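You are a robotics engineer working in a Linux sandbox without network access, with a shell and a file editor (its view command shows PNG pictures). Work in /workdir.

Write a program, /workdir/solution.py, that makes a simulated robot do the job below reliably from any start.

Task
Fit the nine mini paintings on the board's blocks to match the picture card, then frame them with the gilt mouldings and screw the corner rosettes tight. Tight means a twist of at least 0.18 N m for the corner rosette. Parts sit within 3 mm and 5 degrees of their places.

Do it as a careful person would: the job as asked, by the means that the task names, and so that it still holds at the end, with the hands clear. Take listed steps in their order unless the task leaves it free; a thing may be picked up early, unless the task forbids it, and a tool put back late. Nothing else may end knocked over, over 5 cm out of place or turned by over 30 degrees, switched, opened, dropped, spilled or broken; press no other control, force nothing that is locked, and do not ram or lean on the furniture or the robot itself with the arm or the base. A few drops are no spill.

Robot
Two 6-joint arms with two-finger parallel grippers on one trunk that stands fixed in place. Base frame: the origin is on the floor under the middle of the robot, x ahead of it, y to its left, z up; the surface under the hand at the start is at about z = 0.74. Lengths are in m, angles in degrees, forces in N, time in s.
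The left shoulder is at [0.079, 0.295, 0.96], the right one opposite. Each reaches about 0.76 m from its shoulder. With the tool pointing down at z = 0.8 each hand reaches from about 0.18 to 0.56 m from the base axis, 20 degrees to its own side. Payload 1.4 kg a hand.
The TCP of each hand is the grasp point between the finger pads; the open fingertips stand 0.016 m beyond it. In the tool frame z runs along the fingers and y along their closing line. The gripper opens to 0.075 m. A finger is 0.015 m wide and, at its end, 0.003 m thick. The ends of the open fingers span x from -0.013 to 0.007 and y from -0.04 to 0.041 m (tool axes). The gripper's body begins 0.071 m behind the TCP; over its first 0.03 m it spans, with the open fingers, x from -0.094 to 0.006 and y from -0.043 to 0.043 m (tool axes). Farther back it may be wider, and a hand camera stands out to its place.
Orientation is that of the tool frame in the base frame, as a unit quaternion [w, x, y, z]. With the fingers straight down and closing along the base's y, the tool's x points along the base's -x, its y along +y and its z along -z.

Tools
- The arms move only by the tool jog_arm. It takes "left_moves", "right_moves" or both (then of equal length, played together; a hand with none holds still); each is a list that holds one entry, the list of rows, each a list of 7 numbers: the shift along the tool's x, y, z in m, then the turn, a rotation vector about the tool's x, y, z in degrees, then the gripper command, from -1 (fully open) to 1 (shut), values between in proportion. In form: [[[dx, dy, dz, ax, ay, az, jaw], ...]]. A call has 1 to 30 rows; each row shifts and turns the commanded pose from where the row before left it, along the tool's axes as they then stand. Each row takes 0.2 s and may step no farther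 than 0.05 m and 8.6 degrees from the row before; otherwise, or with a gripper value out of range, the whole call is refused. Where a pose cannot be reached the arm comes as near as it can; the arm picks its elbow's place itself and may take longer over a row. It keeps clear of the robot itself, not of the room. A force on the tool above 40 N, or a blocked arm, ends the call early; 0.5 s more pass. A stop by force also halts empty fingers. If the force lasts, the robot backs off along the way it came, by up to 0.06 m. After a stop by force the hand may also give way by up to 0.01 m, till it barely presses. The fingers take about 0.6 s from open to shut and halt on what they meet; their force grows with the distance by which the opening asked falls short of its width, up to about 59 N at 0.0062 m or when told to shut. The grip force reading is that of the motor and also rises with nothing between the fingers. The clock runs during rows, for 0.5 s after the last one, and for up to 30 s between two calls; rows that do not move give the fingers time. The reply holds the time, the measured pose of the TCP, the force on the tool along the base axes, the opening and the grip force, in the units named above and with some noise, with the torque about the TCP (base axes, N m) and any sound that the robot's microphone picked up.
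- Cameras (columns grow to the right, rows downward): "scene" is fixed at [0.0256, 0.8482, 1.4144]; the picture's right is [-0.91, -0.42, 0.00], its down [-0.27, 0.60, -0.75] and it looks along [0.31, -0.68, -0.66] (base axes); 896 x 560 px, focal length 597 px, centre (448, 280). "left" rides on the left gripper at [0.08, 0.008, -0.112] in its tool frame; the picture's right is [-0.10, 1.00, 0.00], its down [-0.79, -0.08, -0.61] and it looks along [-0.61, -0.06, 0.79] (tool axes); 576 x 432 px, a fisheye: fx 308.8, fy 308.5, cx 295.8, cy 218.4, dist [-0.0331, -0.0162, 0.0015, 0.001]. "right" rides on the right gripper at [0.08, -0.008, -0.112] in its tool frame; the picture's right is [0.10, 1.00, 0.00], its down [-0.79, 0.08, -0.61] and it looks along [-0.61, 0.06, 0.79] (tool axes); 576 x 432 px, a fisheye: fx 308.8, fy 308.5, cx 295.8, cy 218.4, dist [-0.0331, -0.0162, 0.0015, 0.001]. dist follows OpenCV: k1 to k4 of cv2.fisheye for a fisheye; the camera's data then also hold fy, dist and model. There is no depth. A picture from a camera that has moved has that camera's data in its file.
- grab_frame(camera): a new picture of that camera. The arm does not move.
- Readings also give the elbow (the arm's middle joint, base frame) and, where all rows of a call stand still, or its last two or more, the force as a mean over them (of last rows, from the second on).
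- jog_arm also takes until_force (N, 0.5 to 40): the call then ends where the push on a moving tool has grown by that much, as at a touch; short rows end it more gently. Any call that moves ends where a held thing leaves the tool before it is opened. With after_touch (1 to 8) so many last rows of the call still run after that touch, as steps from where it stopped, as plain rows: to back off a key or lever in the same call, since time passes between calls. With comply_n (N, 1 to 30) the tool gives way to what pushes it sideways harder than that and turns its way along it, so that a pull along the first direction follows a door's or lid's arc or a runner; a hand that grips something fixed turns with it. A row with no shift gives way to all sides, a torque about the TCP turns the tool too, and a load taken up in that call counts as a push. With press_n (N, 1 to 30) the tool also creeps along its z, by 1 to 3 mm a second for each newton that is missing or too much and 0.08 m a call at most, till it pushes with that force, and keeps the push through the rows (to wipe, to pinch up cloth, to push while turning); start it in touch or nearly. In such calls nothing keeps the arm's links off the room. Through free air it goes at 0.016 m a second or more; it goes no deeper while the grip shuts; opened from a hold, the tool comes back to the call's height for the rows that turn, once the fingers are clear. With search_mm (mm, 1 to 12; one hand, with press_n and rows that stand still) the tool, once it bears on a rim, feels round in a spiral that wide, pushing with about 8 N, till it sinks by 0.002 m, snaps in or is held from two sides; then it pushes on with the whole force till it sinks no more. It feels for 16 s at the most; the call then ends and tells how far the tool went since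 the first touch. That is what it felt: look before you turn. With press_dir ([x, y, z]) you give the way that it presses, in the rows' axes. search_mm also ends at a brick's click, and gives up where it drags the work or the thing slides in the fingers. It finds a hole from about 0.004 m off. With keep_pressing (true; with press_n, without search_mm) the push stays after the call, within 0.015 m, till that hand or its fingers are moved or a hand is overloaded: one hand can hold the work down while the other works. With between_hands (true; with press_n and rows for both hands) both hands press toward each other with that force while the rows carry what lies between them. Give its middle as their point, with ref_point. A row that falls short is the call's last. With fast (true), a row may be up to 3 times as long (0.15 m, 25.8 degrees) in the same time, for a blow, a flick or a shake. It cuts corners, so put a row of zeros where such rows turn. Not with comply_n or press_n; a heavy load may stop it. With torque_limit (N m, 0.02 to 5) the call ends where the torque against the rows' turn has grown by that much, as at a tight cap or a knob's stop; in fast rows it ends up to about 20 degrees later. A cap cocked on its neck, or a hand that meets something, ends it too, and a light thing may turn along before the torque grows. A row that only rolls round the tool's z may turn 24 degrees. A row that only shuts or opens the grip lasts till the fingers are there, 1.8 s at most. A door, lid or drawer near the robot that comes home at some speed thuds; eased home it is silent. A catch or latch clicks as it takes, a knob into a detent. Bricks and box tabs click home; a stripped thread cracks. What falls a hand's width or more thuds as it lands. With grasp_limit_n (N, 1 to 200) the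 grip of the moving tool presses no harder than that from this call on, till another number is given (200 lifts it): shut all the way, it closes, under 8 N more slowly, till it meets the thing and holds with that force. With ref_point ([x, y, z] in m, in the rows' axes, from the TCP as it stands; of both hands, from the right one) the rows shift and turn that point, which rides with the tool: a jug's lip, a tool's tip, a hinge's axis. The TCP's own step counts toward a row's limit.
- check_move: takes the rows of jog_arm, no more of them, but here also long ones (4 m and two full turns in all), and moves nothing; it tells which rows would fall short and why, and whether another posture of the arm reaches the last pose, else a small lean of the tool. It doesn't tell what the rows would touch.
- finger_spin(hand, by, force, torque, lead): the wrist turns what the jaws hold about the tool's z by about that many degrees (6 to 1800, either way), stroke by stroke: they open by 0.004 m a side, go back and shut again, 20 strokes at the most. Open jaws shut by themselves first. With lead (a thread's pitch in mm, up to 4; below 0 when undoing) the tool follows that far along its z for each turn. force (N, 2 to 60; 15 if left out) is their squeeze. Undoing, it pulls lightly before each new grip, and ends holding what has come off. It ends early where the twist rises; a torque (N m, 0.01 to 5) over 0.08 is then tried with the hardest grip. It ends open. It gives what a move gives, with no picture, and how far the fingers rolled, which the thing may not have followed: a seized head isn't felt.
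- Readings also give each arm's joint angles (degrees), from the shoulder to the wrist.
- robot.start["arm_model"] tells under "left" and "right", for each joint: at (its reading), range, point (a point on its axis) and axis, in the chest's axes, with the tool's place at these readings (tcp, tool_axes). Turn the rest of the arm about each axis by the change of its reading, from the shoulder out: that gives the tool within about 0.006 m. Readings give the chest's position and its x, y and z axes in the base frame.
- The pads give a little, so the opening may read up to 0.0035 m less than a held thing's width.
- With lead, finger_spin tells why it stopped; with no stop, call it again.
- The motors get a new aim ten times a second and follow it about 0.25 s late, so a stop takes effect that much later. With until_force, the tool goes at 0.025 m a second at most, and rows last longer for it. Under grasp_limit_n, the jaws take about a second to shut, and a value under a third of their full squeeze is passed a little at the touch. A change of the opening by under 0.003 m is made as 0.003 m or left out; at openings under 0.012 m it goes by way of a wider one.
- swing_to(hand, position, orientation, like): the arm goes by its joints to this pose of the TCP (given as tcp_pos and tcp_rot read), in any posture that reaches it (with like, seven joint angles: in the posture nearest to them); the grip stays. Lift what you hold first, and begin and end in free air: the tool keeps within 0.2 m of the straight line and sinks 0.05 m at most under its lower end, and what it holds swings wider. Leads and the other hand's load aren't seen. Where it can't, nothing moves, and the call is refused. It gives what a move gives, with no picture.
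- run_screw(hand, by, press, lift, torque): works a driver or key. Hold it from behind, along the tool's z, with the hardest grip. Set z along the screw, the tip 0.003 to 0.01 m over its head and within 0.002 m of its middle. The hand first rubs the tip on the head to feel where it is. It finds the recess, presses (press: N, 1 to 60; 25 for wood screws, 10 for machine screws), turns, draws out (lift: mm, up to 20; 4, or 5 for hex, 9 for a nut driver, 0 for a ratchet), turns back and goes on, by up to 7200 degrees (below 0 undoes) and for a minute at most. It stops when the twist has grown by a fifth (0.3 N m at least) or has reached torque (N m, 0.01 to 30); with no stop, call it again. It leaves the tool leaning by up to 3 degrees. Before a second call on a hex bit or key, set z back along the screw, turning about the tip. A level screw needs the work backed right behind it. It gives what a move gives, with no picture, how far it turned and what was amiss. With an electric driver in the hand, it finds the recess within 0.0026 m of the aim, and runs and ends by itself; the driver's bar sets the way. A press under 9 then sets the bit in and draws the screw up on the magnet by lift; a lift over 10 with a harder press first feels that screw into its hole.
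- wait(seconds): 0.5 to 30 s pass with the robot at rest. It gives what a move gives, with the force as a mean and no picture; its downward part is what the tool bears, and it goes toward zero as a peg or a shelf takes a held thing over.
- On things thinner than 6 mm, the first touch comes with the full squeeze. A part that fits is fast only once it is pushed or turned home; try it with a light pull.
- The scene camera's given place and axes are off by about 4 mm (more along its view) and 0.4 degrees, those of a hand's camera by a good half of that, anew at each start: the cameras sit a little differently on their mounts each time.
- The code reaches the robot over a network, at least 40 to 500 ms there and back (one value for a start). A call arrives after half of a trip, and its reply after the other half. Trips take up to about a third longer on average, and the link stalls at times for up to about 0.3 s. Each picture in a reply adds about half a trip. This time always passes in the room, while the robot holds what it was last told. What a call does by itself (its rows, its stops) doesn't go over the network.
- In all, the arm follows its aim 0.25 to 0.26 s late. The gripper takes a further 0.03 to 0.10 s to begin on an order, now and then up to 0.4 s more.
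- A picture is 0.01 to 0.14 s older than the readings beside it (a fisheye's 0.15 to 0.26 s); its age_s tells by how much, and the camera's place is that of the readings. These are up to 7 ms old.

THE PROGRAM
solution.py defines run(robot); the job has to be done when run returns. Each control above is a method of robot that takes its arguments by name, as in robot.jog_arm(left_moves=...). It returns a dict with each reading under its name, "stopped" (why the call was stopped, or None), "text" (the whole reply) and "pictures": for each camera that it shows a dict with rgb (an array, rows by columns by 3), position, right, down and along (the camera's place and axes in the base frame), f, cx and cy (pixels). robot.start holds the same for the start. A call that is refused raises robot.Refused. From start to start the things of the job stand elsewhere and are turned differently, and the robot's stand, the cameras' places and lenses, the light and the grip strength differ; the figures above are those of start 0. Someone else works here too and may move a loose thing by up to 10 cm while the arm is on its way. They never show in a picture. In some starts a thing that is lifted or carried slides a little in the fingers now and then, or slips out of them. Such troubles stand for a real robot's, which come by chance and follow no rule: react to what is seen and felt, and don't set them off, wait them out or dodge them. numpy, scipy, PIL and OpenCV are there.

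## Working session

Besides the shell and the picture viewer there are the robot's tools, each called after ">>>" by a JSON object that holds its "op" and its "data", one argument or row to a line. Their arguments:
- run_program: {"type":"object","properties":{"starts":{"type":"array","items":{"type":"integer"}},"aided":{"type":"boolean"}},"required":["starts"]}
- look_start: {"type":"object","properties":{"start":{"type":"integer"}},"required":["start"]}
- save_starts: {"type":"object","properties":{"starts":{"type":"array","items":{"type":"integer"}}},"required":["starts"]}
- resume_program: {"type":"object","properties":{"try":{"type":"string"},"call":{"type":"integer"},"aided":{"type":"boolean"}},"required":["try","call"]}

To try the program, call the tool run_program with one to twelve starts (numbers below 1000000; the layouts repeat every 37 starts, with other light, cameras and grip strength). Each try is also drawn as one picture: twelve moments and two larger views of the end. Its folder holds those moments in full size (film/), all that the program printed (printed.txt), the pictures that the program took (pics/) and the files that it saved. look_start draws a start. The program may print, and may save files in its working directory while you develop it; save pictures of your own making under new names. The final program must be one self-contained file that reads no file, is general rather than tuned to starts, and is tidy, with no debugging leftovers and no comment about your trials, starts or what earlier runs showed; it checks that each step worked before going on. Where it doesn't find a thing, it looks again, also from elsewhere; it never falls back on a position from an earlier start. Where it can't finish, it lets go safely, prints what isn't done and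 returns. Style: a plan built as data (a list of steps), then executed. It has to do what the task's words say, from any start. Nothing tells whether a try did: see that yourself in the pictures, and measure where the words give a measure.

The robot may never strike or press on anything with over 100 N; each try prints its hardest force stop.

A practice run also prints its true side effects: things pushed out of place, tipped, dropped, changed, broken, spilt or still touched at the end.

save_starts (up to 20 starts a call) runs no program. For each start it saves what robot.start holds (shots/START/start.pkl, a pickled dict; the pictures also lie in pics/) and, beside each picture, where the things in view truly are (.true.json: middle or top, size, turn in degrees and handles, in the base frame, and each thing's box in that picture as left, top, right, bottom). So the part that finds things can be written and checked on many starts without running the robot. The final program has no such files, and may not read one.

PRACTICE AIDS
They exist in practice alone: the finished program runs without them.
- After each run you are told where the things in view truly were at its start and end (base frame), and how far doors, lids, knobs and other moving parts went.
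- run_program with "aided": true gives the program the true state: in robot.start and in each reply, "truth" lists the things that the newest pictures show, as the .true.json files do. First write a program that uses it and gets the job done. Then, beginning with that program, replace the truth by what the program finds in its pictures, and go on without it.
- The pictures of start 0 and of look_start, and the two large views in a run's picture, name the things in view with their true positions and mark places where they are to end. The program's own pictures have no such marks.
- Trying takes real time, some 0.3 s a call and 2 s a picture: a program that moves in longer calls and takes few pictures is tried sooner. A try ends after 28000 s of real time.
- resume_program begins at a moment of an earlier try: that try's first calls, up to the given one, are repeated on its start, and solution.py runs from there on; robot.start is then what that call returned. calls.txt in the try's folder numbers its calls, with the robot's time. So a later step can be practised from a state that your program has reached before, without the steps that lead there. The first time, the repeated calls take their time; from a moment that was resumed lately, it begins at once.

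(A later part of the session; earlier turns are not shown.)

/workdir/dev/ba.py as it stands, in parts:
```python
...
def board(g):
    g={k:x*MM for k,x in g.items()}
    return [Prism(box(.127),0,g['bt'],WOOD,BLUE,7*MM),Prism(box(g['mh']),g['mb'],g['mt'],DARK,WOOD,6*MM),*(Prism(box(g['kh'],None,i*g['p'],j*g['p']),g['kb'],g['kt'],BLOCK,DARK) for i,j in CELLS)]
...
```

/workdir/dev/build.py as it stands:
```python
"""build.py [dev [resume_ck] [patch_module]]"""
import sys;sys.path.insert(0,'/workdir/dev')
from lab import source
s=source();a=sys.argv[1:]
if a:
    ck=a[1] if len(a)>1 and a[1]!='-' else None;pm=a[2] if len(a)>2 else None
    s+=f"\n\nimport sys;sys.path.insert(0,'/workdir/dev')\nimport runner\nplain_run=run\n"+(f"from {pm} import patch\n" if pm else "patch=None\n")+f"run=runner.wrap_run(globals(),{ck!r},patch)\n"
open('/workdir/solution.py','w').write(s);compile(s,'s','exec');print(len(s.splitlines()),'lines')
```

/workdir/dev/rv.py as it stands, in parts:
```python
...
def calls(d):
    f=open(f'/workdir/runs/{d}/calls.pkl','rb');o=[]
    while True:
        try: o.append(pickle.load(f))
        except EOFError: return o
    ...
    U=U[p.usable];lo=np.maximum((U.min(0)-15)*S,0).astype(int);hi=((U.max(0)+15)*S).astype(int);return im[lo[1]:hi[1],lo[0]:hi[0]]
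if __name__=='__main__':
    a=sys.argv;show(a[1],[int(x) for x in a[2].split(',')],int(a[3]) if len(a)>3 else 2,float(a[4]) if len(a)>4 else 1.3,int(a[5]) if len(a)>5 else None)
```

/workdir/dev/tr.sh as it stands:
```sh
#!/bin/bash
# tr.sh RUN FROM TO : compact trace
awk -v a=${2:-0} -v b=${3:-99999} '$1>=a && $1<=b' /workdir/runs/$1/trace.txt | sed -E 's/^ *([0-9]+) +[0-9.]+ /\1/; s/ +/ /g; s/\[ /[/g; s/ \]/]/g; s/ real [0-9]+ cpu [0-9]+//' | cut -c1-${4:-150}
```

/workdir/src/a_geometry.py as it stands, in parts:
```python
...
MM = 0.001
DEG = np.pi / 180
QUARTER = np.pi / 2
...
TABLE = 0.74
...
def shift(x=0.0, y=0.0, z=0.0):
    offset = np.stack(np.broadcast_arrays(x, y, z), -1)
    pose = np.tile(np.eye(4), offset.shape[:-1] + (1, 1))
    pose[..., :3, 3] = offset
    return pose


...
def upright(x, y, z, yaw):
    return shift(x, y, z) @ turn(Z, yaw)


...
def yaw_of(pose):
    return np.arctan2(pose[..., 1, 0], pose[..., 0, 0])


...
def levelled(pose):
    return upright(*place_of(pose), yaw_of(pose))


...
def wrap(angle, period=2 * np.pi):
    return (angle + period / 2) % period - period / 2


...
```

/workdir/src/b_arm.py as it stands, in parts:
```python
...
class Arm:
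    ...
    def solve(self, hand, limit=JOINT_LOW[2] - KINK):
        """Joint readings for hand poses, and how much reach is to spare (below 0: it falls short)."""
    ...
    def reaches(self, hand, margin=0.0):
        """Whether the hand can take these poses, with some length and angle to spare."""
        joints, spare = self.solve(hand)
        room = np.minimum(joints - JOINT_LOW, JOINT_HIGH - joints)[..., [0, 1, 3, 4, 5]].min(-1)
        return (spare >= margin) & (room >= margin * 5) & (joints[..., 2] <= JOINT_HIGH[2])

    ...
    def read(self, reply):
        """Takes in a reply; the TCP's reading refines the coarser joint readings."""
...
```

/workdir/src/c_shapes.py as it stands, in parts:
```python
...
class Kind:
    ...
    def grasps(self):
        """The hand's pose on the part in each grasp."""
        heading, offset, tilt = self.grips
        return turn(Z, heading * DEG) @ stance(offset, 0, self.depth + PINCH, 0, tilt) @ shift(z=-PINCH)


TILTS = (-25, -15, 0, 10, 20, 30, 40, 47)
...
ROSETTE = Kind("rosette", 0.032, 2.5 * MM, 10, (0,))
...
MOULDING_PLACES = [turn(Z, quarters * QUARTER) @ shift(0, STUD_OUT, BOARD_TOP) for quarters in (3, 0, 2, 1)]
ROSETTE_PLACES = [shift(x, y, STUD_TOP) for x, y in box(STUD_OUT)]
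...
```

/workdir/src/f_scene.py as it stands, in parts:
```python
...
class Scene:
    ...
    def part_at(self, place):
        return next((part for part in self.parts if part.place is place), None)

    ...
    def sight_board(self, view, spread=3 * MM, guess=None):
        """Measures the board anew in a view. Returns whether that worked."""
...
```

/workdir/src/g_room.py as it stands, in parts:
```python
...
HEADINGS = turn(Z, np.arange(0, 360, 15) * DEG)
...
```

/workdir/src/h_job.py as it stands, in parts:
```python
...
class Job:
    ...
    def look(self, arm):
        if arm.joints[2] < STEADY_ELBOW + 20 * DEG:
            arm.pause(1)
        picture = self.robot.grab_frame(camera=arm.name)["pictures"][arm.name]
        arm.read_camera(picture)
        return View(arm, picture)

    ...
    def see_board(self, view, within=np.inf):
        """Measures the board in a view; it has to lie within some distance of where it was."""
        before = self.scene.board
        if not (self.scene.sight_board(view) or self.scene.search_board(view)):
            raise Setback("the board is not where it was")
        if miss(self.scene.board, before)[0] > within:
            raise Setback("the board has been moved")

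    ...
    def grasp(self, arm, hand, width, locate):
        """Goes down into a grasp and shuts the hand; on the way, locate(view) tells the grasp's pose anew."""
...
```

```bash
cd /workdir; dev/tr.sh 022_start9 417 690 125 | grep -v "lower\|grasp gap" 
```

```text
417 ===== lay moulding 1
417 take right moulding 13 from (0.422 -0.363 0.745 h1 t20) to (0.510 -0.072 0.760 h91 t20) final e0.2
420 sight moulding OK [11.6 -0.6 1.9 0. 0. 0.2] n161 s0.90
424 sight moulding OK [1.9 0.2 0.4 -0. -0.1 -0.] n169 s0.91
430 see_load [48.2 -25.8] p20.1 s0.86
433 see_work [3. -1.1 42.7 0.3 -1. -0.6] B [395.9 -18.2 1.4] n967 s0.83 F [-1. -1.2 -0.2] L -
436 see_work [-1.7 10.7 32.3 -0. -0.1 0.3] B [396.6 -19.3 1.3] n948 s0.85 F [-1.6 -0.7 -0.4] L -
442 see_work [-0.4 10.9 4.9 0.1 0.1 -0.2] B [397.2 -19.9 1.4] n809 s0.85 F [-0.8 0.6 -1.1] L -
442 steer
444 see_work [-0.8 -0.8 0.1 0.3 0.4 -0.2] B [396.8 -20.2 1.6] n723 s0.81 F [2.5 0.2 -1.] L -
444 steer
446 see_work [-1.1 -0.1 0.6 0.4 0.4 -0.1] B [396.7 -20.2 1.7] n727 s0.81 F [0.2 -0.7 0.5] L -
452 sight moulding OK [-1.7 -0.1 -1.6 0.2 0.4 -0.2] n134 s0.88
452 ===== lay moulding 2
452 take right moulding 9 from (0.452 -0.304 0.746 h-3 t10) to (0.340 0.094 0.761 h1 t10) final e0.0
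454 sight moulding OK [1.7 -0.7 -0.3 0.1 0.3 -0.] n165 s0.89
457 sight moulding OK [-0.4 -0.2 -0.3 -0. 0.2 0.] n162 s0.93
461 see_load [53.9 -15.6] p9.9 s0.90
463 see_work [3.2 1.8 45.2 0.6 -0.2 -0.3] B [395.9 -19.3 1.3] n1135 s0.94 F [-0.6 -1. 0.] L -
466 see_work [-0.9 9.7 32.1 -0.1 0.1 -0.] B [396.3 -19. 1.3] n1060 s0.89 F [-0.3 -1.4 -0.8] L -
469 see_work [0.4 10.7 4.5 -0.1 -0.2 -0.1] B [395.7 -18.5 1.2] n884 s0.88 F [-1. -1.6 0.] L -
469 steer
471 see_work [-0.2 1.5 0.4 0. -0.2 -0.1] B [396.4 -19.4 1.2] n838 s0.88 F [2.1 2.1 0.2] L -
473 see_work [0.1 0.1 0.6 0.1 -0.3 -0.1] B [396.1 -19.4 1.2] n814 s0.86 F [0.7 1.5 -1.7] L -
473 steer
475 see_work [0.1 0.2 -0.1 0.1 -0. -0.1] B [395.8 -19.2 1.2] n812 s0.86 F [-1.1 -2. 1.3] L -
480 sight moulding OK [-0.5 -0.2 0.6 0. 0. -0.3] n148 s0.99
480 ===== lay moulding 3
480 take right moulding 15 from (0.461 -0.200 0.746 h0 t10) to (0.344 -0.135 0.758 h1 t10) final e0.0
482 sight moulding OK [6.8 0. 0.2 -0. -0.4 0.1] n144 s0.78
485 sight moulding OK [13.8 -0.3 0.9 0. -0.1 0.] n166 s0.91
491 see_load [52.2 -16.6] p10.2 s0.90
493 see_work [1.1 -2.4 44.3 -0.1 -0.1 0.1] B [396.1 -19.7 1.4] n1047 s0.90 F [0.3 0.6 -0.6] L -
496 see_work [0.4 11.3 31.8 0.1 -0. 0.] B [395.7 -20. 1.4] n1103 s0.94 F [-0.1 0.9 -0.3] L -
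500 see_work [0. 10.7 4.7 -0.2 0.1 -0.] B [396.1 -20.4 1.5] n953 s0.90 F [0.1 -0.3 -0.6] L -
500 steer
502 see_work [0.4 2.2 1.9 -0.1 -0. 0.1] B [395.7 -20.2 1.5] n911 s0.91 F [-1.6 -0.2 -0.4] L -
504 see_work [0.8 0.1 2. 0.1 0.1 -0.2] B [395.3 -19.9 1.5] n897 s0.91 F [-1.1 -1. 0.1] L -
504 steer
506 see_work [0.5 -0.2 1. 0.1 0.2 -0.3] B [395.1 -19.9 1.6] n892 s0.91 F [-0.3 -0.8 2.] L -
511 sight moulding OK [2. -0.4 2.2 -0.2 0. -0.2] n149 s0.98
511 ===== lay moulding 4
511 take right moulding 11 from (0.404 -0.250 0.749 h-2 t10) to (0.282 -0.077 0.758 h91 t10) final e0.0
513 sight moulding OK [1.1 -0.8 -3. 0. -0.1 0.1] n168 s0.91
517 sight moulding OK [-0.5 0.1 0. -0.1 -0. 0.] n161 s0.93
524 see_load [53.2 -15.2] p10.1 s0.87
526 see_work [-0.7 -1. 45.4 -0.3 0.1 0.] B [394.4 -19.6 1.3] n1162 s0.91 F [-0.3 -0.6 0.3] L -
529 see_work [0.5 13.2 30.9 -0.1 0.2 0.1] B [394.5 -19.2 1.4] n1095 s0.86 F [-0.1 -0.1 0.6] L -
531 see_work [2.2 12.2 33. -0. 0.1 0.1] B [395.7 -20.8 1.2] n1097 s0.86 F [-0.3 -0.4 -0.3] L -
533 see_work [0.3 11.3 30.7 -0.1 -0.1 -0.2] B [395.6 -20.6 1.2] n1085 s0.86 F [1.2 0.3 -0.7] L -
538 see_work [1. 10.4 4.8 -0.2 -0.2 -0.2] B [394.9 -20.1 1.4] n944 s0.88 F [0.4 0.1 -0.1] L -
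538 steer
540 see_work [1.9 1.1 1.9 -0.4 -0.1 0.] B [395.4 -21.1 1.3] n902 s0.87 F [-1.3 -0.7 0.] L -
542 see_work [1. 0.2 2. 0. -0.1 0.1] B [395.6 -20.5 1.3] n853 s0.83 F [-1. 0. 0.3] L -
542 steer
544 see_work [0.7 0.5 0.9 0.2 0. 0.1] B [395.9 -20.5 1.2] n849 s0.83 F [-1.6 -0.4 3.3] L -
549 sight moulding OK [-1.7 -0.2 1.9 0. 1.2 0.3] n107 s0.70
549 SETBACK Setback('the moulding does not sit in its place')
549 ===== recover
555 ===== find lost parts
555 find moulding
561 ===== clear the board
561 take right moulding 11 from (0.281 -0.086 0.759 h91 t10) to (0.397 -0.190 0.747 h-1 t10) final e1.7
563 sight moulding FAIL [8.8 -4.2 -0.5 0.1 4.2 -1.3] n60 s0.32
563 SETBACK Setback('the moulding is not where it was')
563 ===== recover
569 ===== find lost parts
569 find moulding
573 ===== lay moulding 4
573 take left moulding 11 from (0.261 0.031 0.765 h-89 t10) to (0.278 0.031 0.758 h-89 t10) final e0.1
576 sight moulding FAIL [2.8 -0.7 0.7 -0.2 2.7 -1.] n40 s0.23
576 SETBACK Setback('the moulding is not where it was')
576 ===== recover
582 ===== clear the board
582 take left moulding 11 from (0.281 -0.061 0.767 h-89 t20) to (0.456 0.188 0.747 h10 t20) final e0.3
584 sight moulding OK [-11. -0.2 -2.1 -0. -1.2 0.] n82 s0.75
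587 sight moulding OK [-0.4 -0. -1.9 -0.1 -0.2 -0.1] n74 s0.70
593 see_load -
593 lay_down (0.401 0.178 0.740 h-170 t0)
595 see_load [-58. 8.3] p21.3 s0.89
601 ===== lay moulding 4
601 take left moulding 11 from (0.346 0.169 0.746 h10 t20) to (0.279 0.033 0.759 h-89 t20) final e0.6
603 sight moulding OK [-7.7 -0.4 -0.6 -0. -0.3 0.] n164 s0.89
605 sight moulding OK [-0.7 -0.5 -0.3 -0.1 -0. 0.] n161 s0.87
609 see_load [49.4 -25.2] p20.0 s0.81
611 see_work [3.5 0.2 41.5 -0.1 -0.6 0.4] B [395.3 -18.9 1.1] n1042 s0.81 F [-0.6 0.2 0.4] L -
614 see_work [1. 12.2 30.2 0.2 -0.3 -0.1] B [395.3 -18.6 1.1] n1014 s0.84 F [-0.8 -0.1 -0.5] L -
616 see_work [0.3 10.3 5.7 0.1 -0. 0.] B [395.2 -18.3 1.2] n929 s0.87 F [0.2 -0.3 -0.6] L -
616 steer
618 see_work [-2.3 0.5 3.9 0. 0.6 -0.1] B [395.7 -18.3 1.1] n864 s0.85 F [-1.1 0.4 0.5] L -
618 steer
620 see_work [-2.5 0.3 -0.1 0.3 0.2 -0.2] B [395.6 -18. 1.2] n859 s0.85 F [-1.7 0.7 3.5] L -
625 sight moulding OK [1.9 -0. 1.7 0. -0.6 -0.1] n104 s0.68
625 ===== start rosette 1
625 take right rosette 10 from (0.360 -0.460 0.742 h0 t20) to (0.334 0.154 0.743 h49 t20) stage e2.8
628 sight rosette OK [0.5 0.3 0.7 0.1 -0.1 0.] n64 s1.00
630 sight rosette OK [-1.2 -0.5 1. 0.1 0.1 0.] n64 s1.00
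637 see_load [-1.8 -2.1] p19.3 s0.91
637 lay_down (0.334 0.153 0.740 h49 t0)
639 see_load [-1.7 -2.] p18.9 s0.98
645 take left rosette 10 from (0.335 0.157 0.744 h50 t10) to (0.509 0.098 0.777 h16 t10) final e0.0
648 sight rosette OK [-0.1 0.4 -2.7 0.1 0.3 -0.] n62 s0.97
651 sight rosette OK [-0.3 -0.1 0.9 0.1 0.5 -0.] n62 s0.97
655 see_load [-0.9 -2.2] p10.6 s0.98
657 see_work [1.3 -0. 21.4 0.4 1.4 15.] B [396.9 -20.9 1.4] n330 s0.87 F [-1.4 1.1 -0.1] L [-0.9 -2.1] p11.0 s0.84
662 see_work [-1.1 -0.4 4.2 -0.1 -1.1 15.1] B [396.4 -20.6 1.1] n276 s0.79 F [0.2 -0.6 -0.3] L [-0.9 -2.] p11.1 s0.69
667 see_work [2.3 -2. 4.7 0.2 0.6 14.6] B [397. -20.5 1.5] n309 s0.88 F [-1.5 0.7 0.2] L [-0.9 -2.] p10.9 s0.71
672 see_work [0.8 1. 5.7 0.1 0. 15.] B [396.1 -20.9 1.6] n328 s0.95 F [-1.6 1.1 0.8] L -
672 steer
674 see_work [0.6 0.2 -2.2 0.6 -0.2 15.4] B [396.2 -20.2 1.1] n290 s0.88 F [0. 0.7 1.1] L -
676 see_work [0.7 -0.1 -1.7 -0. -2.2 -134.9] B [395.3 -18.6 1.8] n183 s0.63 F [-1.5 1.1 -0.8] L -
678 see_work [1.4 0.1 -1.2 -0.7 -1.1 -135.1] B [393.8 -19.6 2.] n179 s0.61 F [-1.5 0. -2.3] L -
683 ===== start rosette 2
683 take right rosette 16 from (0.465 -0.429 0.742 h0 t10) to (0.275 0.091 0.776 h107 t10) final e0.0
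686 sight rosette OK [-1.1 -0.5 -0.2 0. -0.2 -0.] n64 s1.00
688 sight rosette OK [-0.9 -0.1 1.2 -0.1 0.2 -0.] n64 s1.00
```

```bash
cd /workdir; dev/tr.sh 022_start9 690 999 135 | grep -v "lower\|grasp gap\|sight ros"; ls runs/022_start9/ck | sort -n | tail -5
```

```text
698 see_load [-0.6 -3.8] p10.1 s0.98
700 see_work [-0.4 -1.5 21.2 0.5 0.3 104.9] B [392.8 -18. 1.8] n232 s0.83 F [0.3 -1.6 0.] L [-0.5 -3.6] p10.0 s0.85
705 see_work [-1.5 1.5 3.6 0.4 -0.1 105.4] B [393.5 -19.5 1.5] n200 s0.79 F [0.4 1. -0.4] L -
709 see_work [0.1 -0. 4.1 -0.5 -0. 104.8] B [394. -19.7 1.5] n218 s0.81 F [0.6 0.4 -0.6] L -
709 steer
711 see_work [-0. 2.8 -3.2 0.4 -0.3 104.6] B [393.8 -20.3 1.7] n180 s0.71 F [0. 0. 4.2] L -
713 see_work [9. -4.7 -9.4 -0.9 -1.6 -45.4] B [385.9 -13.2 2.9] n266 s0.61 F [2.2 2. 0.5] L -
715 see_work [9.1 -5.2 -9.9 -0.1 -1.9 -46.4] B [383.5 -15.5 3.4] n266 s0.63 F [1.5 -0.6 -4.5] L -
720 ===== start rosette 3
720 take right rosette 12 from (0.548 -0.463 0.742 h90 t0) to (0.276 -0.137 0.780 h78 t1) final e0.5
738 see_load [-0.6 -3.] p0.3 s1.00
740 see_work [-7.4 4.6 22.2 1.3 0.1 75.8] B [391. -22.8 2.6] n695 s0.71 F [-0.7 0.4 -0.1] L -
745 see_work [-1.2 0.3 5.6 -0.3 0.3 74.9] B [391.8 -22.6 2.5] n546 s0.68 F [-0.3 0.1 -0.7] L -
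749 see_work [-0.5 1. 3.8 -0.1 -0.1 74.7] B [392.5 -23.4 2.5] n547 s0.70 F [-0.1 -0.2 -0.6] L -
751 see_work [-0.1 0.3 4. -0.1 -0.1 74.6] B [393. -24. 2.4] n540 s0.70 F [-0.7 -0.4 0.2] L -
751 steer
753 see_work [1.6 0.1 -0.3 0.1 -0.2 74.7] B [392.7 -23. 2.6] n518 s0.69 F [-1. -0.5 4.8] L -
755 see_work [1.6 0.3 -0.4 -0.1 -0.2 74.7] B [391.6 -21.8 2.8] n524 s0.69 F [-0.1 0.4 5.2] L -
757 see_work [0.5 1.6 -2.3 0.6 -0.4 75.3] B [391.3 -22.9 2.3] n519 s0.67 F [2.2 -2.1 4.9] L -
759 see_work [0.5 -0.8 -3.5 -0.3 -0.2 -75.2] B [389.3 -21.4 3.2] n615 s0.79 F [0.6 -0.3 2.6] L [-0.9 -2.9] p1.0 s0.69
761 see_work [0.5 -0.8 -3.5 0.1 -0.1 -75.1] B [389.1 -21.9 3.3] n604 s0.80 F [1.6 1.8 -5.8] L -
766 ===== start rosette 4
766 take right rosette 14 from (0.598 -0.407 0.742 h0 t30) to (0.540 -0.407 0.743 h53 t30) stage e1.9
783 see_load [-4.1 -0.9] p28.6 s0.93
783 lay_down (0.539 -0.408 0.740 h53 t0)
785 see_load [-4. -0.9] p27.9 s1.00
791 take right rosette 14 from (0.541 -0.408 0.746 h53 t10) to (0.510 -0.130 0.778 h63 t10) final e0.0
806 see_load [-1.8 -3.1] p10.2 s0.98
808 see_work [-3.6 1.5 22.5 0. -0.5 59.7] B [392.9 -23.7 3.2] n969 s0.75 F [-0.3 0. 0.4] L [-1.7 -3.] p10.2 s0.69
813 see_work [-2.5 0.6 1.7 -0.1 0.4 60.2] B [393.2 -24.4 3.1] n851 s0.72 F [0.5 0.7 -0.5] L -
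818 see_work [0.3 0.6 5. 0.2 -0.2 59.9] B [393.2 -24.6 3.1] n867 s0.73 F [-0.6 -0.2 -0.1] L [-1.7 -3.] p10.1 s0.65
818 steer
820 see_work [0.4 0.1 -1.6 -0.1 -0.3 59.9] B [393.2 -24.4 3.1] n826 s0.72 F [-0.3 0.7 1.4] L -
822 see_work [-0.5 -1.7 -2.8 -0.4 -0.4 -89.1] B [391.9 -21.4 2.7] n272 s0.67 F [-1. -0.4 0.5] L [-1.8 -3.] p9.7 s0.66
824 see_work [-0.5 -1.6 -2.7 -0.4 -0.5 -89.5] B [392.1 -21.8 2.7] n270 s0.66 F [0.7 0.6 -2.6] L [-1.8 -3.1] p9.7 s0.68
829 ===== clear the hands
829 ===== clear the hands
830 END pics 109
625.pkl
683.pkl
720.pkl
766.pkl
829.pkl
```

```bash
cd /workdir/dev; python rv.py 022_start9 549,563,625,672,676,678 3 1.1
```

```text
(no output)
```

View /workdir/tmp/a.png

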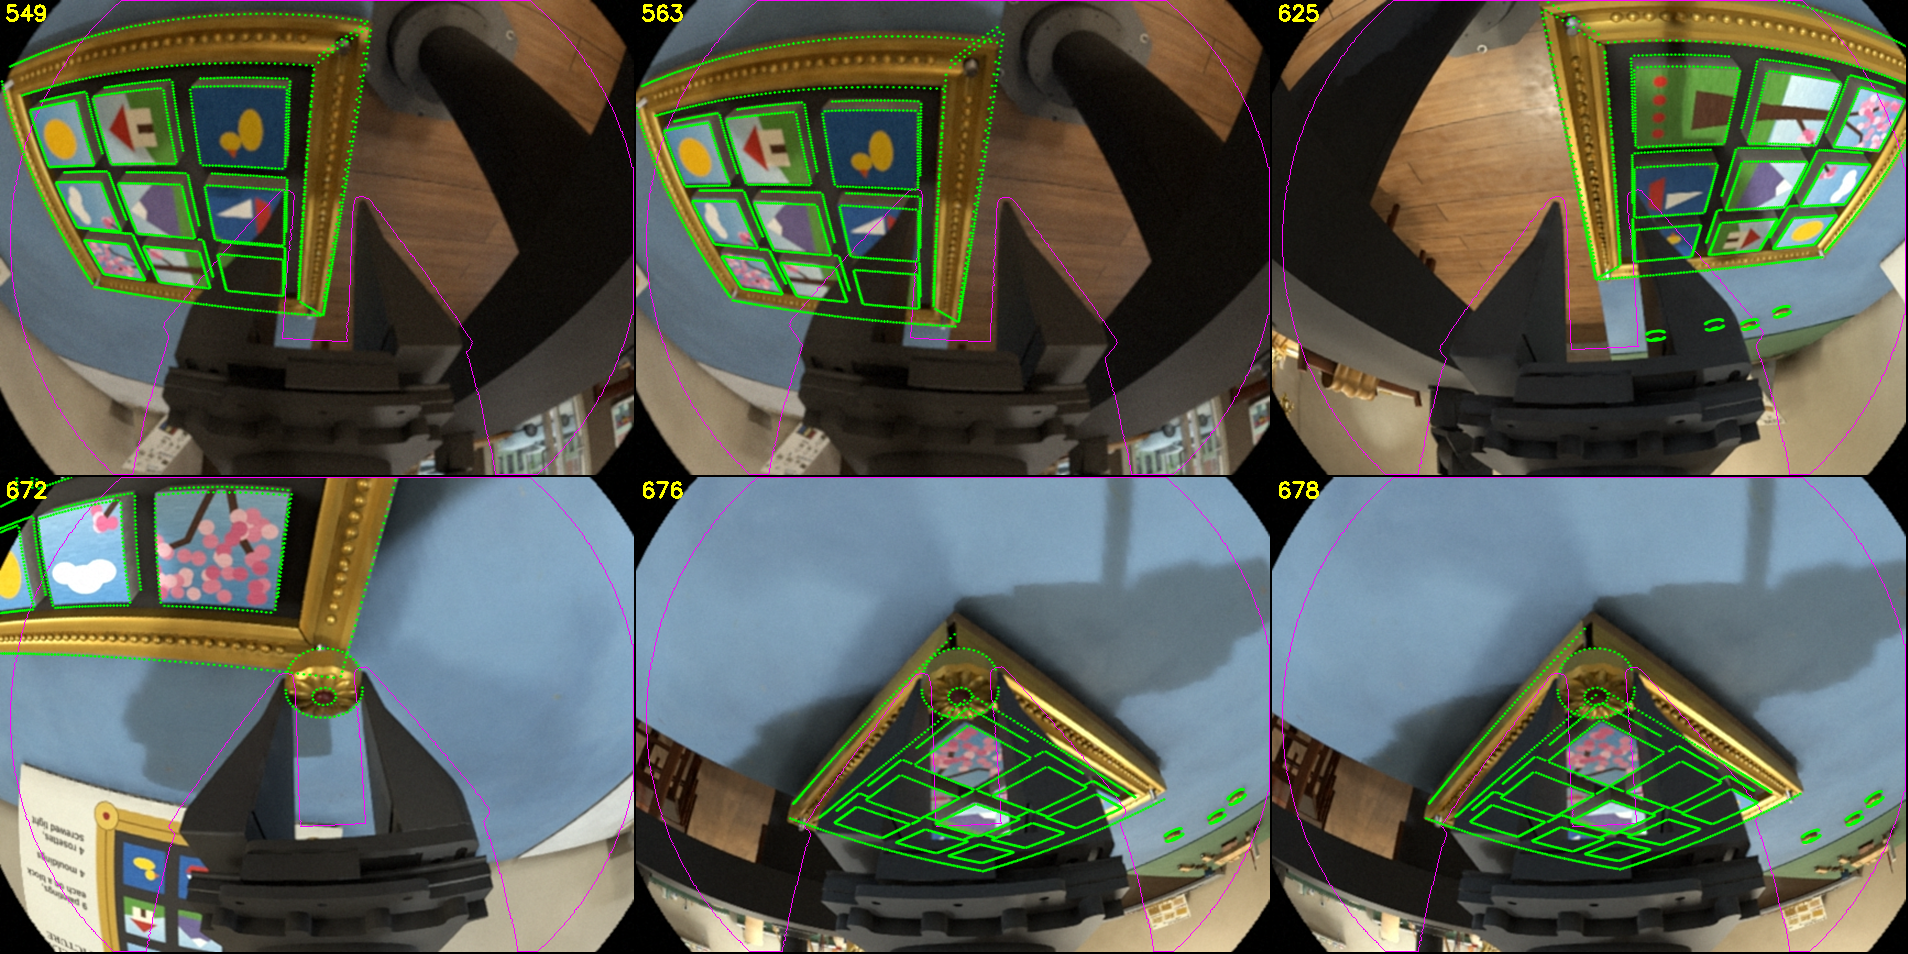

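```bash
cd /workdir/dev; cat > tm.py <<'E'
"""tm.py RUN [from]: true offsets of mouldings / rosettes in the board frame whenever they change"""
from rv import *
last={}
def rel(th):
    b=[t for t in th if 'board' in t['name']]
    if not b: return None,{}
    b=b[0];B=upright(*b['centre'][:2],TABLE,wrap(b['yaw']*DEG,QUARTER));o={}
    for t in th:
        if 'board' in t['name'] or 'paint' in t['name']: continue
        T=inv(B)@upright(*t['centre'],t['yaw']*DEG)
        if 'mould' in t['name']:
            k=min(range(4),key=lambda k:norm((MOULDING_PLACES[k]-T)[:2,3]));E=inv(MOULDING_PLACES[k])@T
            if norm(E[:2,3])<.02 and E[2,3]<.015: o['M%d'%k]=(round(E[0,3]/MM),round(E[1,3]/MM),round(wrap(yaw_of(E),np.pi)/DEG),round(t['centre'][2]/MM)-759)
        else:
            k=min(range(4),key=lambda k:norm((ROSETTE_PLACES[k]-T)[:2,3]));E=inv(ROSETTE_PLACES[k])@T
            if norm(E[:2,3])<.02: o['R%d'%k]=(round(E[0,3]/MM),round(E[1,3]/MM),round(t['centre'][2]/MM)-740,round(t['yaw']),t['tilt'])
    return b,o
if __name__=='__main__':
  for n,name,k,r in calls(sys.argv[1]):
    if name=='grab_frame' and 'truth' in r and n>=int((sys.argv+[0])[2]):
        b,o=rel(r['truth']);ch={k:v for k,v in o.items() if k not in last or max(abs(np.subtract(v,last[k])))>1}
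        if ch: print(n,b['centre'][:2],b['yaw'],ch)
        last.update(ch)
E
python tm.py 022_start9 | cut -c1-170
```

```text
442 [0.407, -0.02] -89.0 {'M0': (2, 11, 0, 6)}
444 [0.407, -0.02] -89.0 {'M0': (2, 0, 0, 1)}
469 [0.407, -0.02] -89.0 {'M1': (0, 10, 0, 7)}
471 [0.407, -0.02] -89.0 {'M1': (-1, 0, 0, 2)}
480 [0.407, -0.02] -89.0 {'M1': (0, -1, 0, 0)}
500 [0.407, -0.02] -89.0 {'M2': (0, 11, 0, 5)}
502 [0.407, -0.02] -89.0 {'M2': (1, 3, 0, 2)}
504 [0.407, -0.02] -89.0 {'M2': (1, 0, 0, 2)}
511 [0.407, -0.02] -89.0 {'M2': (1, 0, 0, 0)}
538 [0.407, -0.02] -89.0 {'M3': (-1, 10, 0, 6)}
540 [0.407, -0.02] -89.0 {'M3': (0, 1, 0, 4)}
544 [0.407, -0.02] -89.0 {'M3': (-1, 0, 0, 2)}
549 [0.407, -0.02] -89.0 {'M3': (-1, 0, 0, 0)}
616 [0.407, -0.02] -89.0 {'M3': (2, 10, 0, 7)}
618 [0.407, -0.02] -89.0 {'M3': (-1, 0, 0, 5)}
620 [0.407, -0.02] -89.0 {'M3': (-1, -1, 0, 1)}
657 [0.407, -0.02] -89.0 {'R0': (0, -2, 63, -109, 1)}
662 [0.407, -0.02] -89.0 {'R0': (-2, -2, 45, -109, 2)}
667 [0.407, -0.02] -89.0 {'R0': (1, -3, 46, -109, 1)}
672 [0.407, -0.021] -89.0 {'M3': (-1, 1, 0, 0), 'R0': (-1, 1, 47, -122, 6)}
674 [0.406, -0.021] -89.0 {'M2': (-1, 0, 0, 0), 'M1': (-1, 2, 1, 0), 'M0': (0, 1, 0, 0), 'R0': (0, 0, 38, -120, 0)}
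676 [0.406, -0.02] -89.0 {'R0': (-1, 1, 38, 91, 0)}
700 [0.406, -0.02] -89.0 {'R1': (-1, -5, 63, 113, 0)}
705 [0.406, -0.02] -89.0 {'R1': (-2, -2, 45, 114, 1)}
711 [0.406, -0.02] -89.0 {'R1': (-1, -1, 38, 125, 0)}
713 [0.405, -0.02] -88.0 {'M1': (2, 1, 0, 0), 'M0': (2, 0, 0, 0), 'R0': (1, -1, 38, 92, 0), 'R1': (1, 0, 38, -26, 0)}
715 [0.404, -0.022] -88.0 {'M1': (0, 2, 1, 0), 'M0': (0, 0, 1, 0), 'R0': (-1, 1, 38, 93, 0), 'R1': (-1, 0, 38, -27, 0)}
761 [0.403, -0.023] -88.0 {'M2': (-2, 1, 1, 2)}
768 [0.403, -0.023] -88.0 {'M2': (-2, 1, 1, 0)}
822 [0.404, -0.024] -88.0 {'M0': (-1, 3, -1, 0)}
```

```bash
cd /workdir; cat > dev/px1.py <<'E'
import numpy as np
def patch(G,job,R):
    globals().update({k:v for k,v in G.items() if k not in('patch',)})
    import tm;log=R.log
    def tr():
        b,o=tm.rel(R.truth);log('TRUTH',b and (b['centre'][:2],b['yaw']),o)
    def run(robot):
        S=job.scene;place=ROSETTE_PLACES[1];arm=job.arms[0];part=S.part_at(place)
        top=shift(z=-2.5*MM)@S.board@place;gr=ROSETTE.grasps[TILTS.index(0)]
        hs=top@HEADINGS@gr;j,sp=arm.solve(hs);ok=arm.reaches(hs,0.01)
        log('ok',np.arange(0,360,15)[ok],j[ok][:,5]/DEG)
        k=np.where(ok,abs(j[:,5]),9).argmin();rel=shift(z=-2.5*MM)@place@HEADINGS[k]@gr
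        def locate(v):
            job.see_board(v);return levelled(S.board)@rel
        job.grasp(arm,S.board@rel,.032,locate);job.look(arm);tr()
        for i in range(4):
            r=R.finger_spin(hand=arm.name,by=720,force=20,torque=0.25,lead=0.8);arm.read(r);v=job.look(arm);tr()
            S.sight_board(v);log('hand',fmt(inv(S.board@place)@arm.hand))
    G['plain_run']=run
E
python dev/build.py dev /workdir/runs/022_start9/ck/829.pkl px1
```

```text
1651 lines
```

>>> {"op": "resume_program", "data": {
  "try": "runs/022_start9",
  "call": 829,
  "aided": true
}}

```text
start 9: the program ran to its end; ended at 1282 s after 21 calls; force stops 0; side effects: none; picture: runs/023_start9/film.png
truly, at the start (base frame, m): mounting board middle [0.449, -0.011, 0.757], turned -91.0 degrees; mini painting middle [0.576, 0.299, 0.746], turned -34.0 degrees; mini painting middle [0.382, 0.293, 0.746], turned 3.0 degrees; mini painting middle [0.438, 0.479, 0.746], turned -87.0 degrees; mini painting middle [0.661, 0.288, 0.746], turned 3.0 degrees; mini painting middle [0.481, 0.346, 0.746], turned -46.0 degrees; mini painting middle [0.647, 0.014, 0.746], turned 53.0 degrees; mini painting middle [0.65, 0.412, 0.746], turned 102.0 degrees; mini painting middle [0.527, 0.186, 0.746], turned 73.0 degrees; mini painting middle [0.614, 0.179, 0.746], turned -19.0 degrees; gilt moulding middle [0.503, -0.201, 0.747], turned 0.0 degrees; gilt moulding middle [0.468, -0.254, 0.747], turned 178.0 degrees; gilt moulding middle [0.515, -0.308, 0.747], turned 177.0 degrees; gilt moulding middle [0.469, -0.362, 0.747], turned 1.0 degrees; corner rosette middle [0.365, -0.459, 0.746], turned -125.0 degrees; corner rosette middle [0.469, -0.43, 0.746], turned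 6.0 degrees
truly, at the end (base frame, m): mounting board middle [0.417, -0.01, 0.757], turned -94.0 degrees; mini painting middle [0.487, 0.052, 0.762], turned -93.0 degrees; mini painting middle [0.483, -0.014, 0.762], turned -94.0 degrees; mini painting middle [0.477, -0.08, 0.762], turned -94.0 degrees; mini painting middle [0.421, 0.056, 0.762], turned -93.0 degrees; mini painting middle [0.416, -0.01, 0.762], turned -95.0 degrees; mini painting middle [0.412, -0.075, 0.762], turned -93.0 degrees; mini painting middle [0.355, 0.06, 0.762], turned -94.0 degrees; mini painting middle [0.351, -0.005, 0.762], turned -94.0 degrees; mini painting middle [0.346, -0.071, 0.762], turned -93.0 degrees; gilt moulding middle [0.408, -0.126, 0.759], turned -4.0 degrees; gilt moulding middle [0.222, 0.039, 0.759], turned -141.0 degrees; gilt moulding middle [0.426, 0.111, 0.759], turned 172.0 degrees; gilt moulding middle [0.534, -0.019, 0.759], turned 85.0 degrees; corner rosette middle [0.539, 0.097, 0.778], turned 87.0 degrees; corner rosette middle [0.31, 0.113, 0.772], turned 107.0 degrees
```

```bash
cd /workdir; cat runs/023_start9/trace.txt | cut -c1-900; cd dev; python - <<'E'
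from rv import *
for n,name,k,r in calls('023_start9'):
    if name=='finger_spin': print(n,r['clock'],{a:b for a,b in r.items() if not a.startswith(('right','chest')) and a not in('text','truth')})
E
python rv.py 023_start9 842,844,846,850 4 .8
```

```text
 829    0.0  ok [  0  15  30  45  60 195 210 225 240 255 270 285 300 315 330 345] [-42.44 -56.07 -70.09 -84.62 -99.73 108.01  92.6   77.81  63.57  49.76  36.31  23.09  10.03  -2.96 -15.98 -29.11]
 838 1092.6  lower [-1.4  0.1 -0.7  0.2  0.2  0.2] True
 841 1096.2  grasp gap 0.0297
 842 1096.2  TRUTH ([0.403, -0.023], -87.0) {'M2': (1, 3, -1, 0), 'M3': (-1, 3, -1, 0), 'M1': (0, 0, -1, 0), 'M0': (2, 3, -1, 0), 'R0': (0, -1, 38, 94, 0), 'R1': (0, 0, 38, -27, 0)}
 843 1153.6    ! finger_spin clock: 1153.6 | left_tcp_pos: [0.2865, 0.0826, 0.7877] | left_tcp_rot: [0.031, 0.333, 0.942, -0.019] | left_wrist_force: [0.8, 0.7, -0.5] | left_mean force: [-0.57, 0.37, -1.15] | left_ft_torque: [-0.01, -0.01, -0.02] | left_gripper_width: 0.0465 | left_gripper_force: 0.1 | left_joint angles: [43.0, 28.6, 0.0, 114.9, 32.4, 89.5, 4.1] | left_elbow: [0.1669, 0.2002, 1.192] | right_tcp_pos: [0.2077, -0.4727, 0.9955] | right_tcp_rot: [-0.009, 0.405, 0.914, -0.024] | right_wrist_force: [-0.2, 0.1, -0.1] | right_mean force: [0.05, 0.12, -0.27] | right_ft_torque: [0.0, 0.01, -0.03] | right_gripper_width: 0.0395 | right_gripper_force: 0.1 | right_joint angles: [-47.4, -0.3, 0.0, 101.5, 78.7, 92.9, 0
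 844 1153.6  TRUTH ([0.408, -0.018], -90.0) {'M2': (0, 2, 0, 0), 'M3': (-1, 2, 0, 0), 'M1': (-1, 1, 0, 0), 'M0': (1, 3, -1, 0), 'R0': (0, 1, 38, 91, 0), 'R1': (0, 0, 36, -23, 0)}
 844 1153.6  hand [  7.2  13.8  -3.6  -0.2   0.7 -41.7]
 845 1211.3    ! finger_spin clock: 1211.3 | left_tcp_pos: [0.2957, 0.095, 0.7843] | left_tcp_rot: [0.031, 0.312, 0.95, -0.019] | left_wrist_force: [0.2, 0.9, 0.2] | left_mean force: [-0.41, 0.49, -0.57] | left_ft_torque: [-0.01, 0.01, -0.01] | left_gripper_width: 0.0476 | left_gripper_force: 0.0 | left_joint angles: [40.1, 28.8, 0.0, 115.5, 31.5, 89.3, 3.7] | left_elbow: [0.1732, 0.205, 1.1909] | right_tcp_pos: [0.2078, -0.4727, 0.9956] | right_tcp_rot: [-0.009, 0.405, 0.914, -0.024] | right_wrist_force: [-0.3, -0.4, -0.3] | right_mean force: [0.03, -0.14, 0.07] | right_ft_torque: [-0.01, 0.0, -0.01] | right_gripper_width: 0.0395 | right_gripper_force: 0.1 | right_joint angles: [-47.4, -0.3, 0.0, 101.4, 78.7, 92.9, 0.4
 846 1211.3  TRUTH ([0.413, -0.013], -92.0) {'M2': (1, 2, -1, 0), 'M3': (0, 1, -1, 0), 'M1': (3, 7, -4, 0), 'M0': (2, 3, -2, 0), 'R0': (1, -1, 38, 88, 0), 'R1': (1, 1, 34, -20, 0)}
 846 1211.3  hand [ 16.4  24.4  -6.7  -0.5   0.8 -39.1]
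 847 1267.5    ! finger_spin clock: 1267.5 | left_tcp_pos: [0.3067, 0.0989, 0.787] | left_tcp_rot: [0.036, 0.263, 0.964, -0.022] | left_wrist_force: [0.5, -1.2, 1.3] | left_mean force: [0.03, 0.26, -0.11] | left_ft_torque: [-0.01, -0.06, 0.0] | left_gripper_width: 0.0476 | left_gripper_force: 0.1 | left_joint angles: [37.7, 28.8, 0.0, 114.7, 31.6, 89.2, 7.2] | left_elbow: [0.176, 0.21, 1.191] | right_tcp_pos: [0.2078, -0.4726, 0.9956] | right_tcp_rot: [-0.009, 0.405, 0.914, -0.023] | right_wrist_force: [0.3, 0.6, -0.1] | right_mean force: [-0.02, 0.06, -0.15] | right_ft_torque: [0.0, 0.02, 0.0] | right_gripper_width: 0.0395 | right_gripper_force: 0.0 | right_joint angles: [-47.4, -0.3, 0.0, 101.4, 78.8, 92.8, 0.3] | rig
 848 1267.5  TRUTH ([0.417, -0.01], -94.0) {'M2': (1, 2, 0, 0), 'M1': (1, 7, -4, 0), 'M0': (1, 3, -1, 0), 'R0': (0, 1, 38, 87, 0), 'R1': (-1, 1, 32, 107, 0)}
 848 1267.5  hand [ 26.8  27.1  -4.6  -0.9   0.2 -33.3]
 849 1281.9    ! finger_spin clock: 1281.9 | left_tcp_pos: [0.3062, 0.0985, 0.787] | left_tcp_rot: [0.037, 0.295, 0.955, -0.022] | left_wrist_force: [-0.3, -0.4, 1.2] | left_mean force: [0.43, -0.05, -0.33] | left_ft_torque: [0.0, 0.0, 0.0] | left_gripper_width: 0.0465 | left_gripper_force: 0.0 | left_joint angles: [38.3, 28.8, 0.0, 114.7, 31.6, 89.1, 4.0] | left_elbow: [0.176, 0.2091, 1.191] | right_tcp_pos: [0.2078, -0.4726, 0.9956] | right_tcp_rot: [-0.009, 0.405, 0.914, -0.023] | right_wrist_force: [0.4, 0.1, 0.6] | right_mean force: [0.09, 0.05, -0.01] | right_ft_torque: [-0.02, -0.02, -0.02] | right_gripper_width: 0.0395 | right_gripper_force: 0.0 | right_joint angles: [-47.4, -0.3, 0.0, 101.4, 78.8, 92.8, 0.3] | 
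 850 1281.9  TRUTH ([0.417, -0.01], -94.0) {'M2': (1, 2, 0, 0), 'M1': (1, 7, -4, 0), 'M0': (1, 3, -1, 0), 'R0': (0, 1, 38, 87, 0), 'R1': (-1, 1, 32, 107, 0)}
 850 1281.9  hand [ 27.2  28.   -4.6  -1.    0.2 -36.7]
 850 1281.9  END real 382 cpu 6 pics 7
843 1153.6 {'stopped': None, 'clock': 1153.6, 'left_tcp_pos': [0.2865, 0.0826, 0.7877], 'left_tcp_rot': [0.031, 0.333, 0.942, -0.019], 'left_wrist_force': [0.8, 0.7, -0.5], 'left_mean force': [-0.57, 0.37, -1.15], 'left_ft_torque': [-0.01, -0.01, -0.02], 'left_gripper_width': 0.0465, 'left_gripper_force': 0.1, 'left_joint angles': [43.0, 28.6, 0.0, 114.9, 32.4, 89.5, 4.1], 'left_elbow': [0.1669, 0.2002, 1.192], 'fingers rolled': 720.0, 'strokes': 6}
845 1211.3 {'stopped': None, 'clock': 1211.3, 'left_tcp_pos': [0.2957, 0.095, 0.7843], 'left_tcp_rot': [0.031, 0.312, 0.95, -0.019], 'left_wrist_force': [0.2, 0.9, 0.2], 'left_mean force': [-0.41, 0.49, -0.57], 'left_ft_torque': [-0.01, 0.01, -0.01], 'left_gripper_width': 0.0476, 'left_gripper_force': 0.0, 'left_joint angles': [40.1, 28.8, 0.0, 115.5, 31.5, 89.3, 3.7], 'left_elbow': [0.1732, 0.205, 1.1909], 'fingers rolled': 720.0, 'strokes': 6}
847 1267.5 {'stopped': 'the twist at the wrist rose to the torque asked for', 'clock': 1267.5, 'left_tcp_pos': [0.3067, 0.0989, 0.787], 'left_tcp_rot': [0.036, 0.263, 0.964, -0.022], 'left_wrist_force': [0.5, -1.2, 1.3], 'left_mean force': [0.03, 0.26, -0.11], 'left_ft_torque': [-0.01, -0.06, 0.0], 'left_gripper_width': 0.0476, 'left_gripper_force': 0.1, 'left_joint angles': [37.7, 28.8, 0.0, 114.7, 31.6, 89.2, 7.2], 'left_elbow': [0.176, 0.21, 1.191], 'fingers rolled': 587.0, 'strokes': 6}
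849 1281.9 {'stopped': 'the twist at the wrist rose to the torque asked for', 'clock': 1281.9, 'left_tcp_pos': [0.3062, 0.0985, 0.787], 'left_tcp_rot': [0.037, 0.295, 0.955, -0.022], 'left_wrist_force': [-0.3, -0.4, 1.2], 'left_mean force': [0.43, -0.05, -0.33], 'left_ft_torque': [0.0, 0.0, 0.0], 'left_gripper_width': 0.0465, 'left_gripper_force': 0.0, 'left_joint angles': [38.3, 28.8, 0.0, 114.7, 31.6, 89.1, 4.0], 'left_elbow': [0.176, 0.2091, 1.191], 'fingers rolled': 0.0, 'strokes': 2}Traceback (most recent call last):
  File "/workdir/dev/rv.py", line 49, in <module>
    a=sys.argv;show(a[1],[int(x) for x in a[2].split(',')],int(a[3]) if len(a)>3 else 2,float(a[4]) if len(a)>4 else 1.3,int(a[5]) if len(a)>5 else None)
               ~~~~^^^^^^^^^^^^^^^^^^^^^^^^^^^^^^^^^^^^^^^^^^^^^^^^^^^^^^^^^^^^^^^^^^^^^^^^^^^^^^^^^^^^^^^^^^^^^^^^^^^^^^^^^^^^^^^^^^^^^^^^^^^^^^^^^^^^^^
  File "/workdir/dev/rv.py", line 38, in show
    j,v=view_at(d,n);it=[(j.scene.board_shape(),j.scene.board)]+[(p.shape,p.pose) for p in j.scene.loose() if p.pose is not None]
        ~~~~~~~^^^^^
  File "/workdir/dev/rv.py", line 19, in view_at
    j=j or job_at(d,n);r=pickle.load(open(f'/workdir/runs/{d}/views/{n}.pkl','rb'));a=j.arms[r['arm']=='right']
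           ~~~~~~^^^^^
  File "/workdir/dev/rv.py", line 16, in job_at
    ks=sorted(int(f[:-4]) for f in os.listdir(f'/workdir/runs/{d}/ck') if f.endswith('pkl'));k=max([x for x in ks if x<=n] or ks[:1])
                                   ~~~~~~~~~~^^^^^^^^^^^^^^^^^^^^^^^^^
FileNotFoundError: [Errno 2] No such file or directory: '/workdir/runs/023_start9/ck'
```

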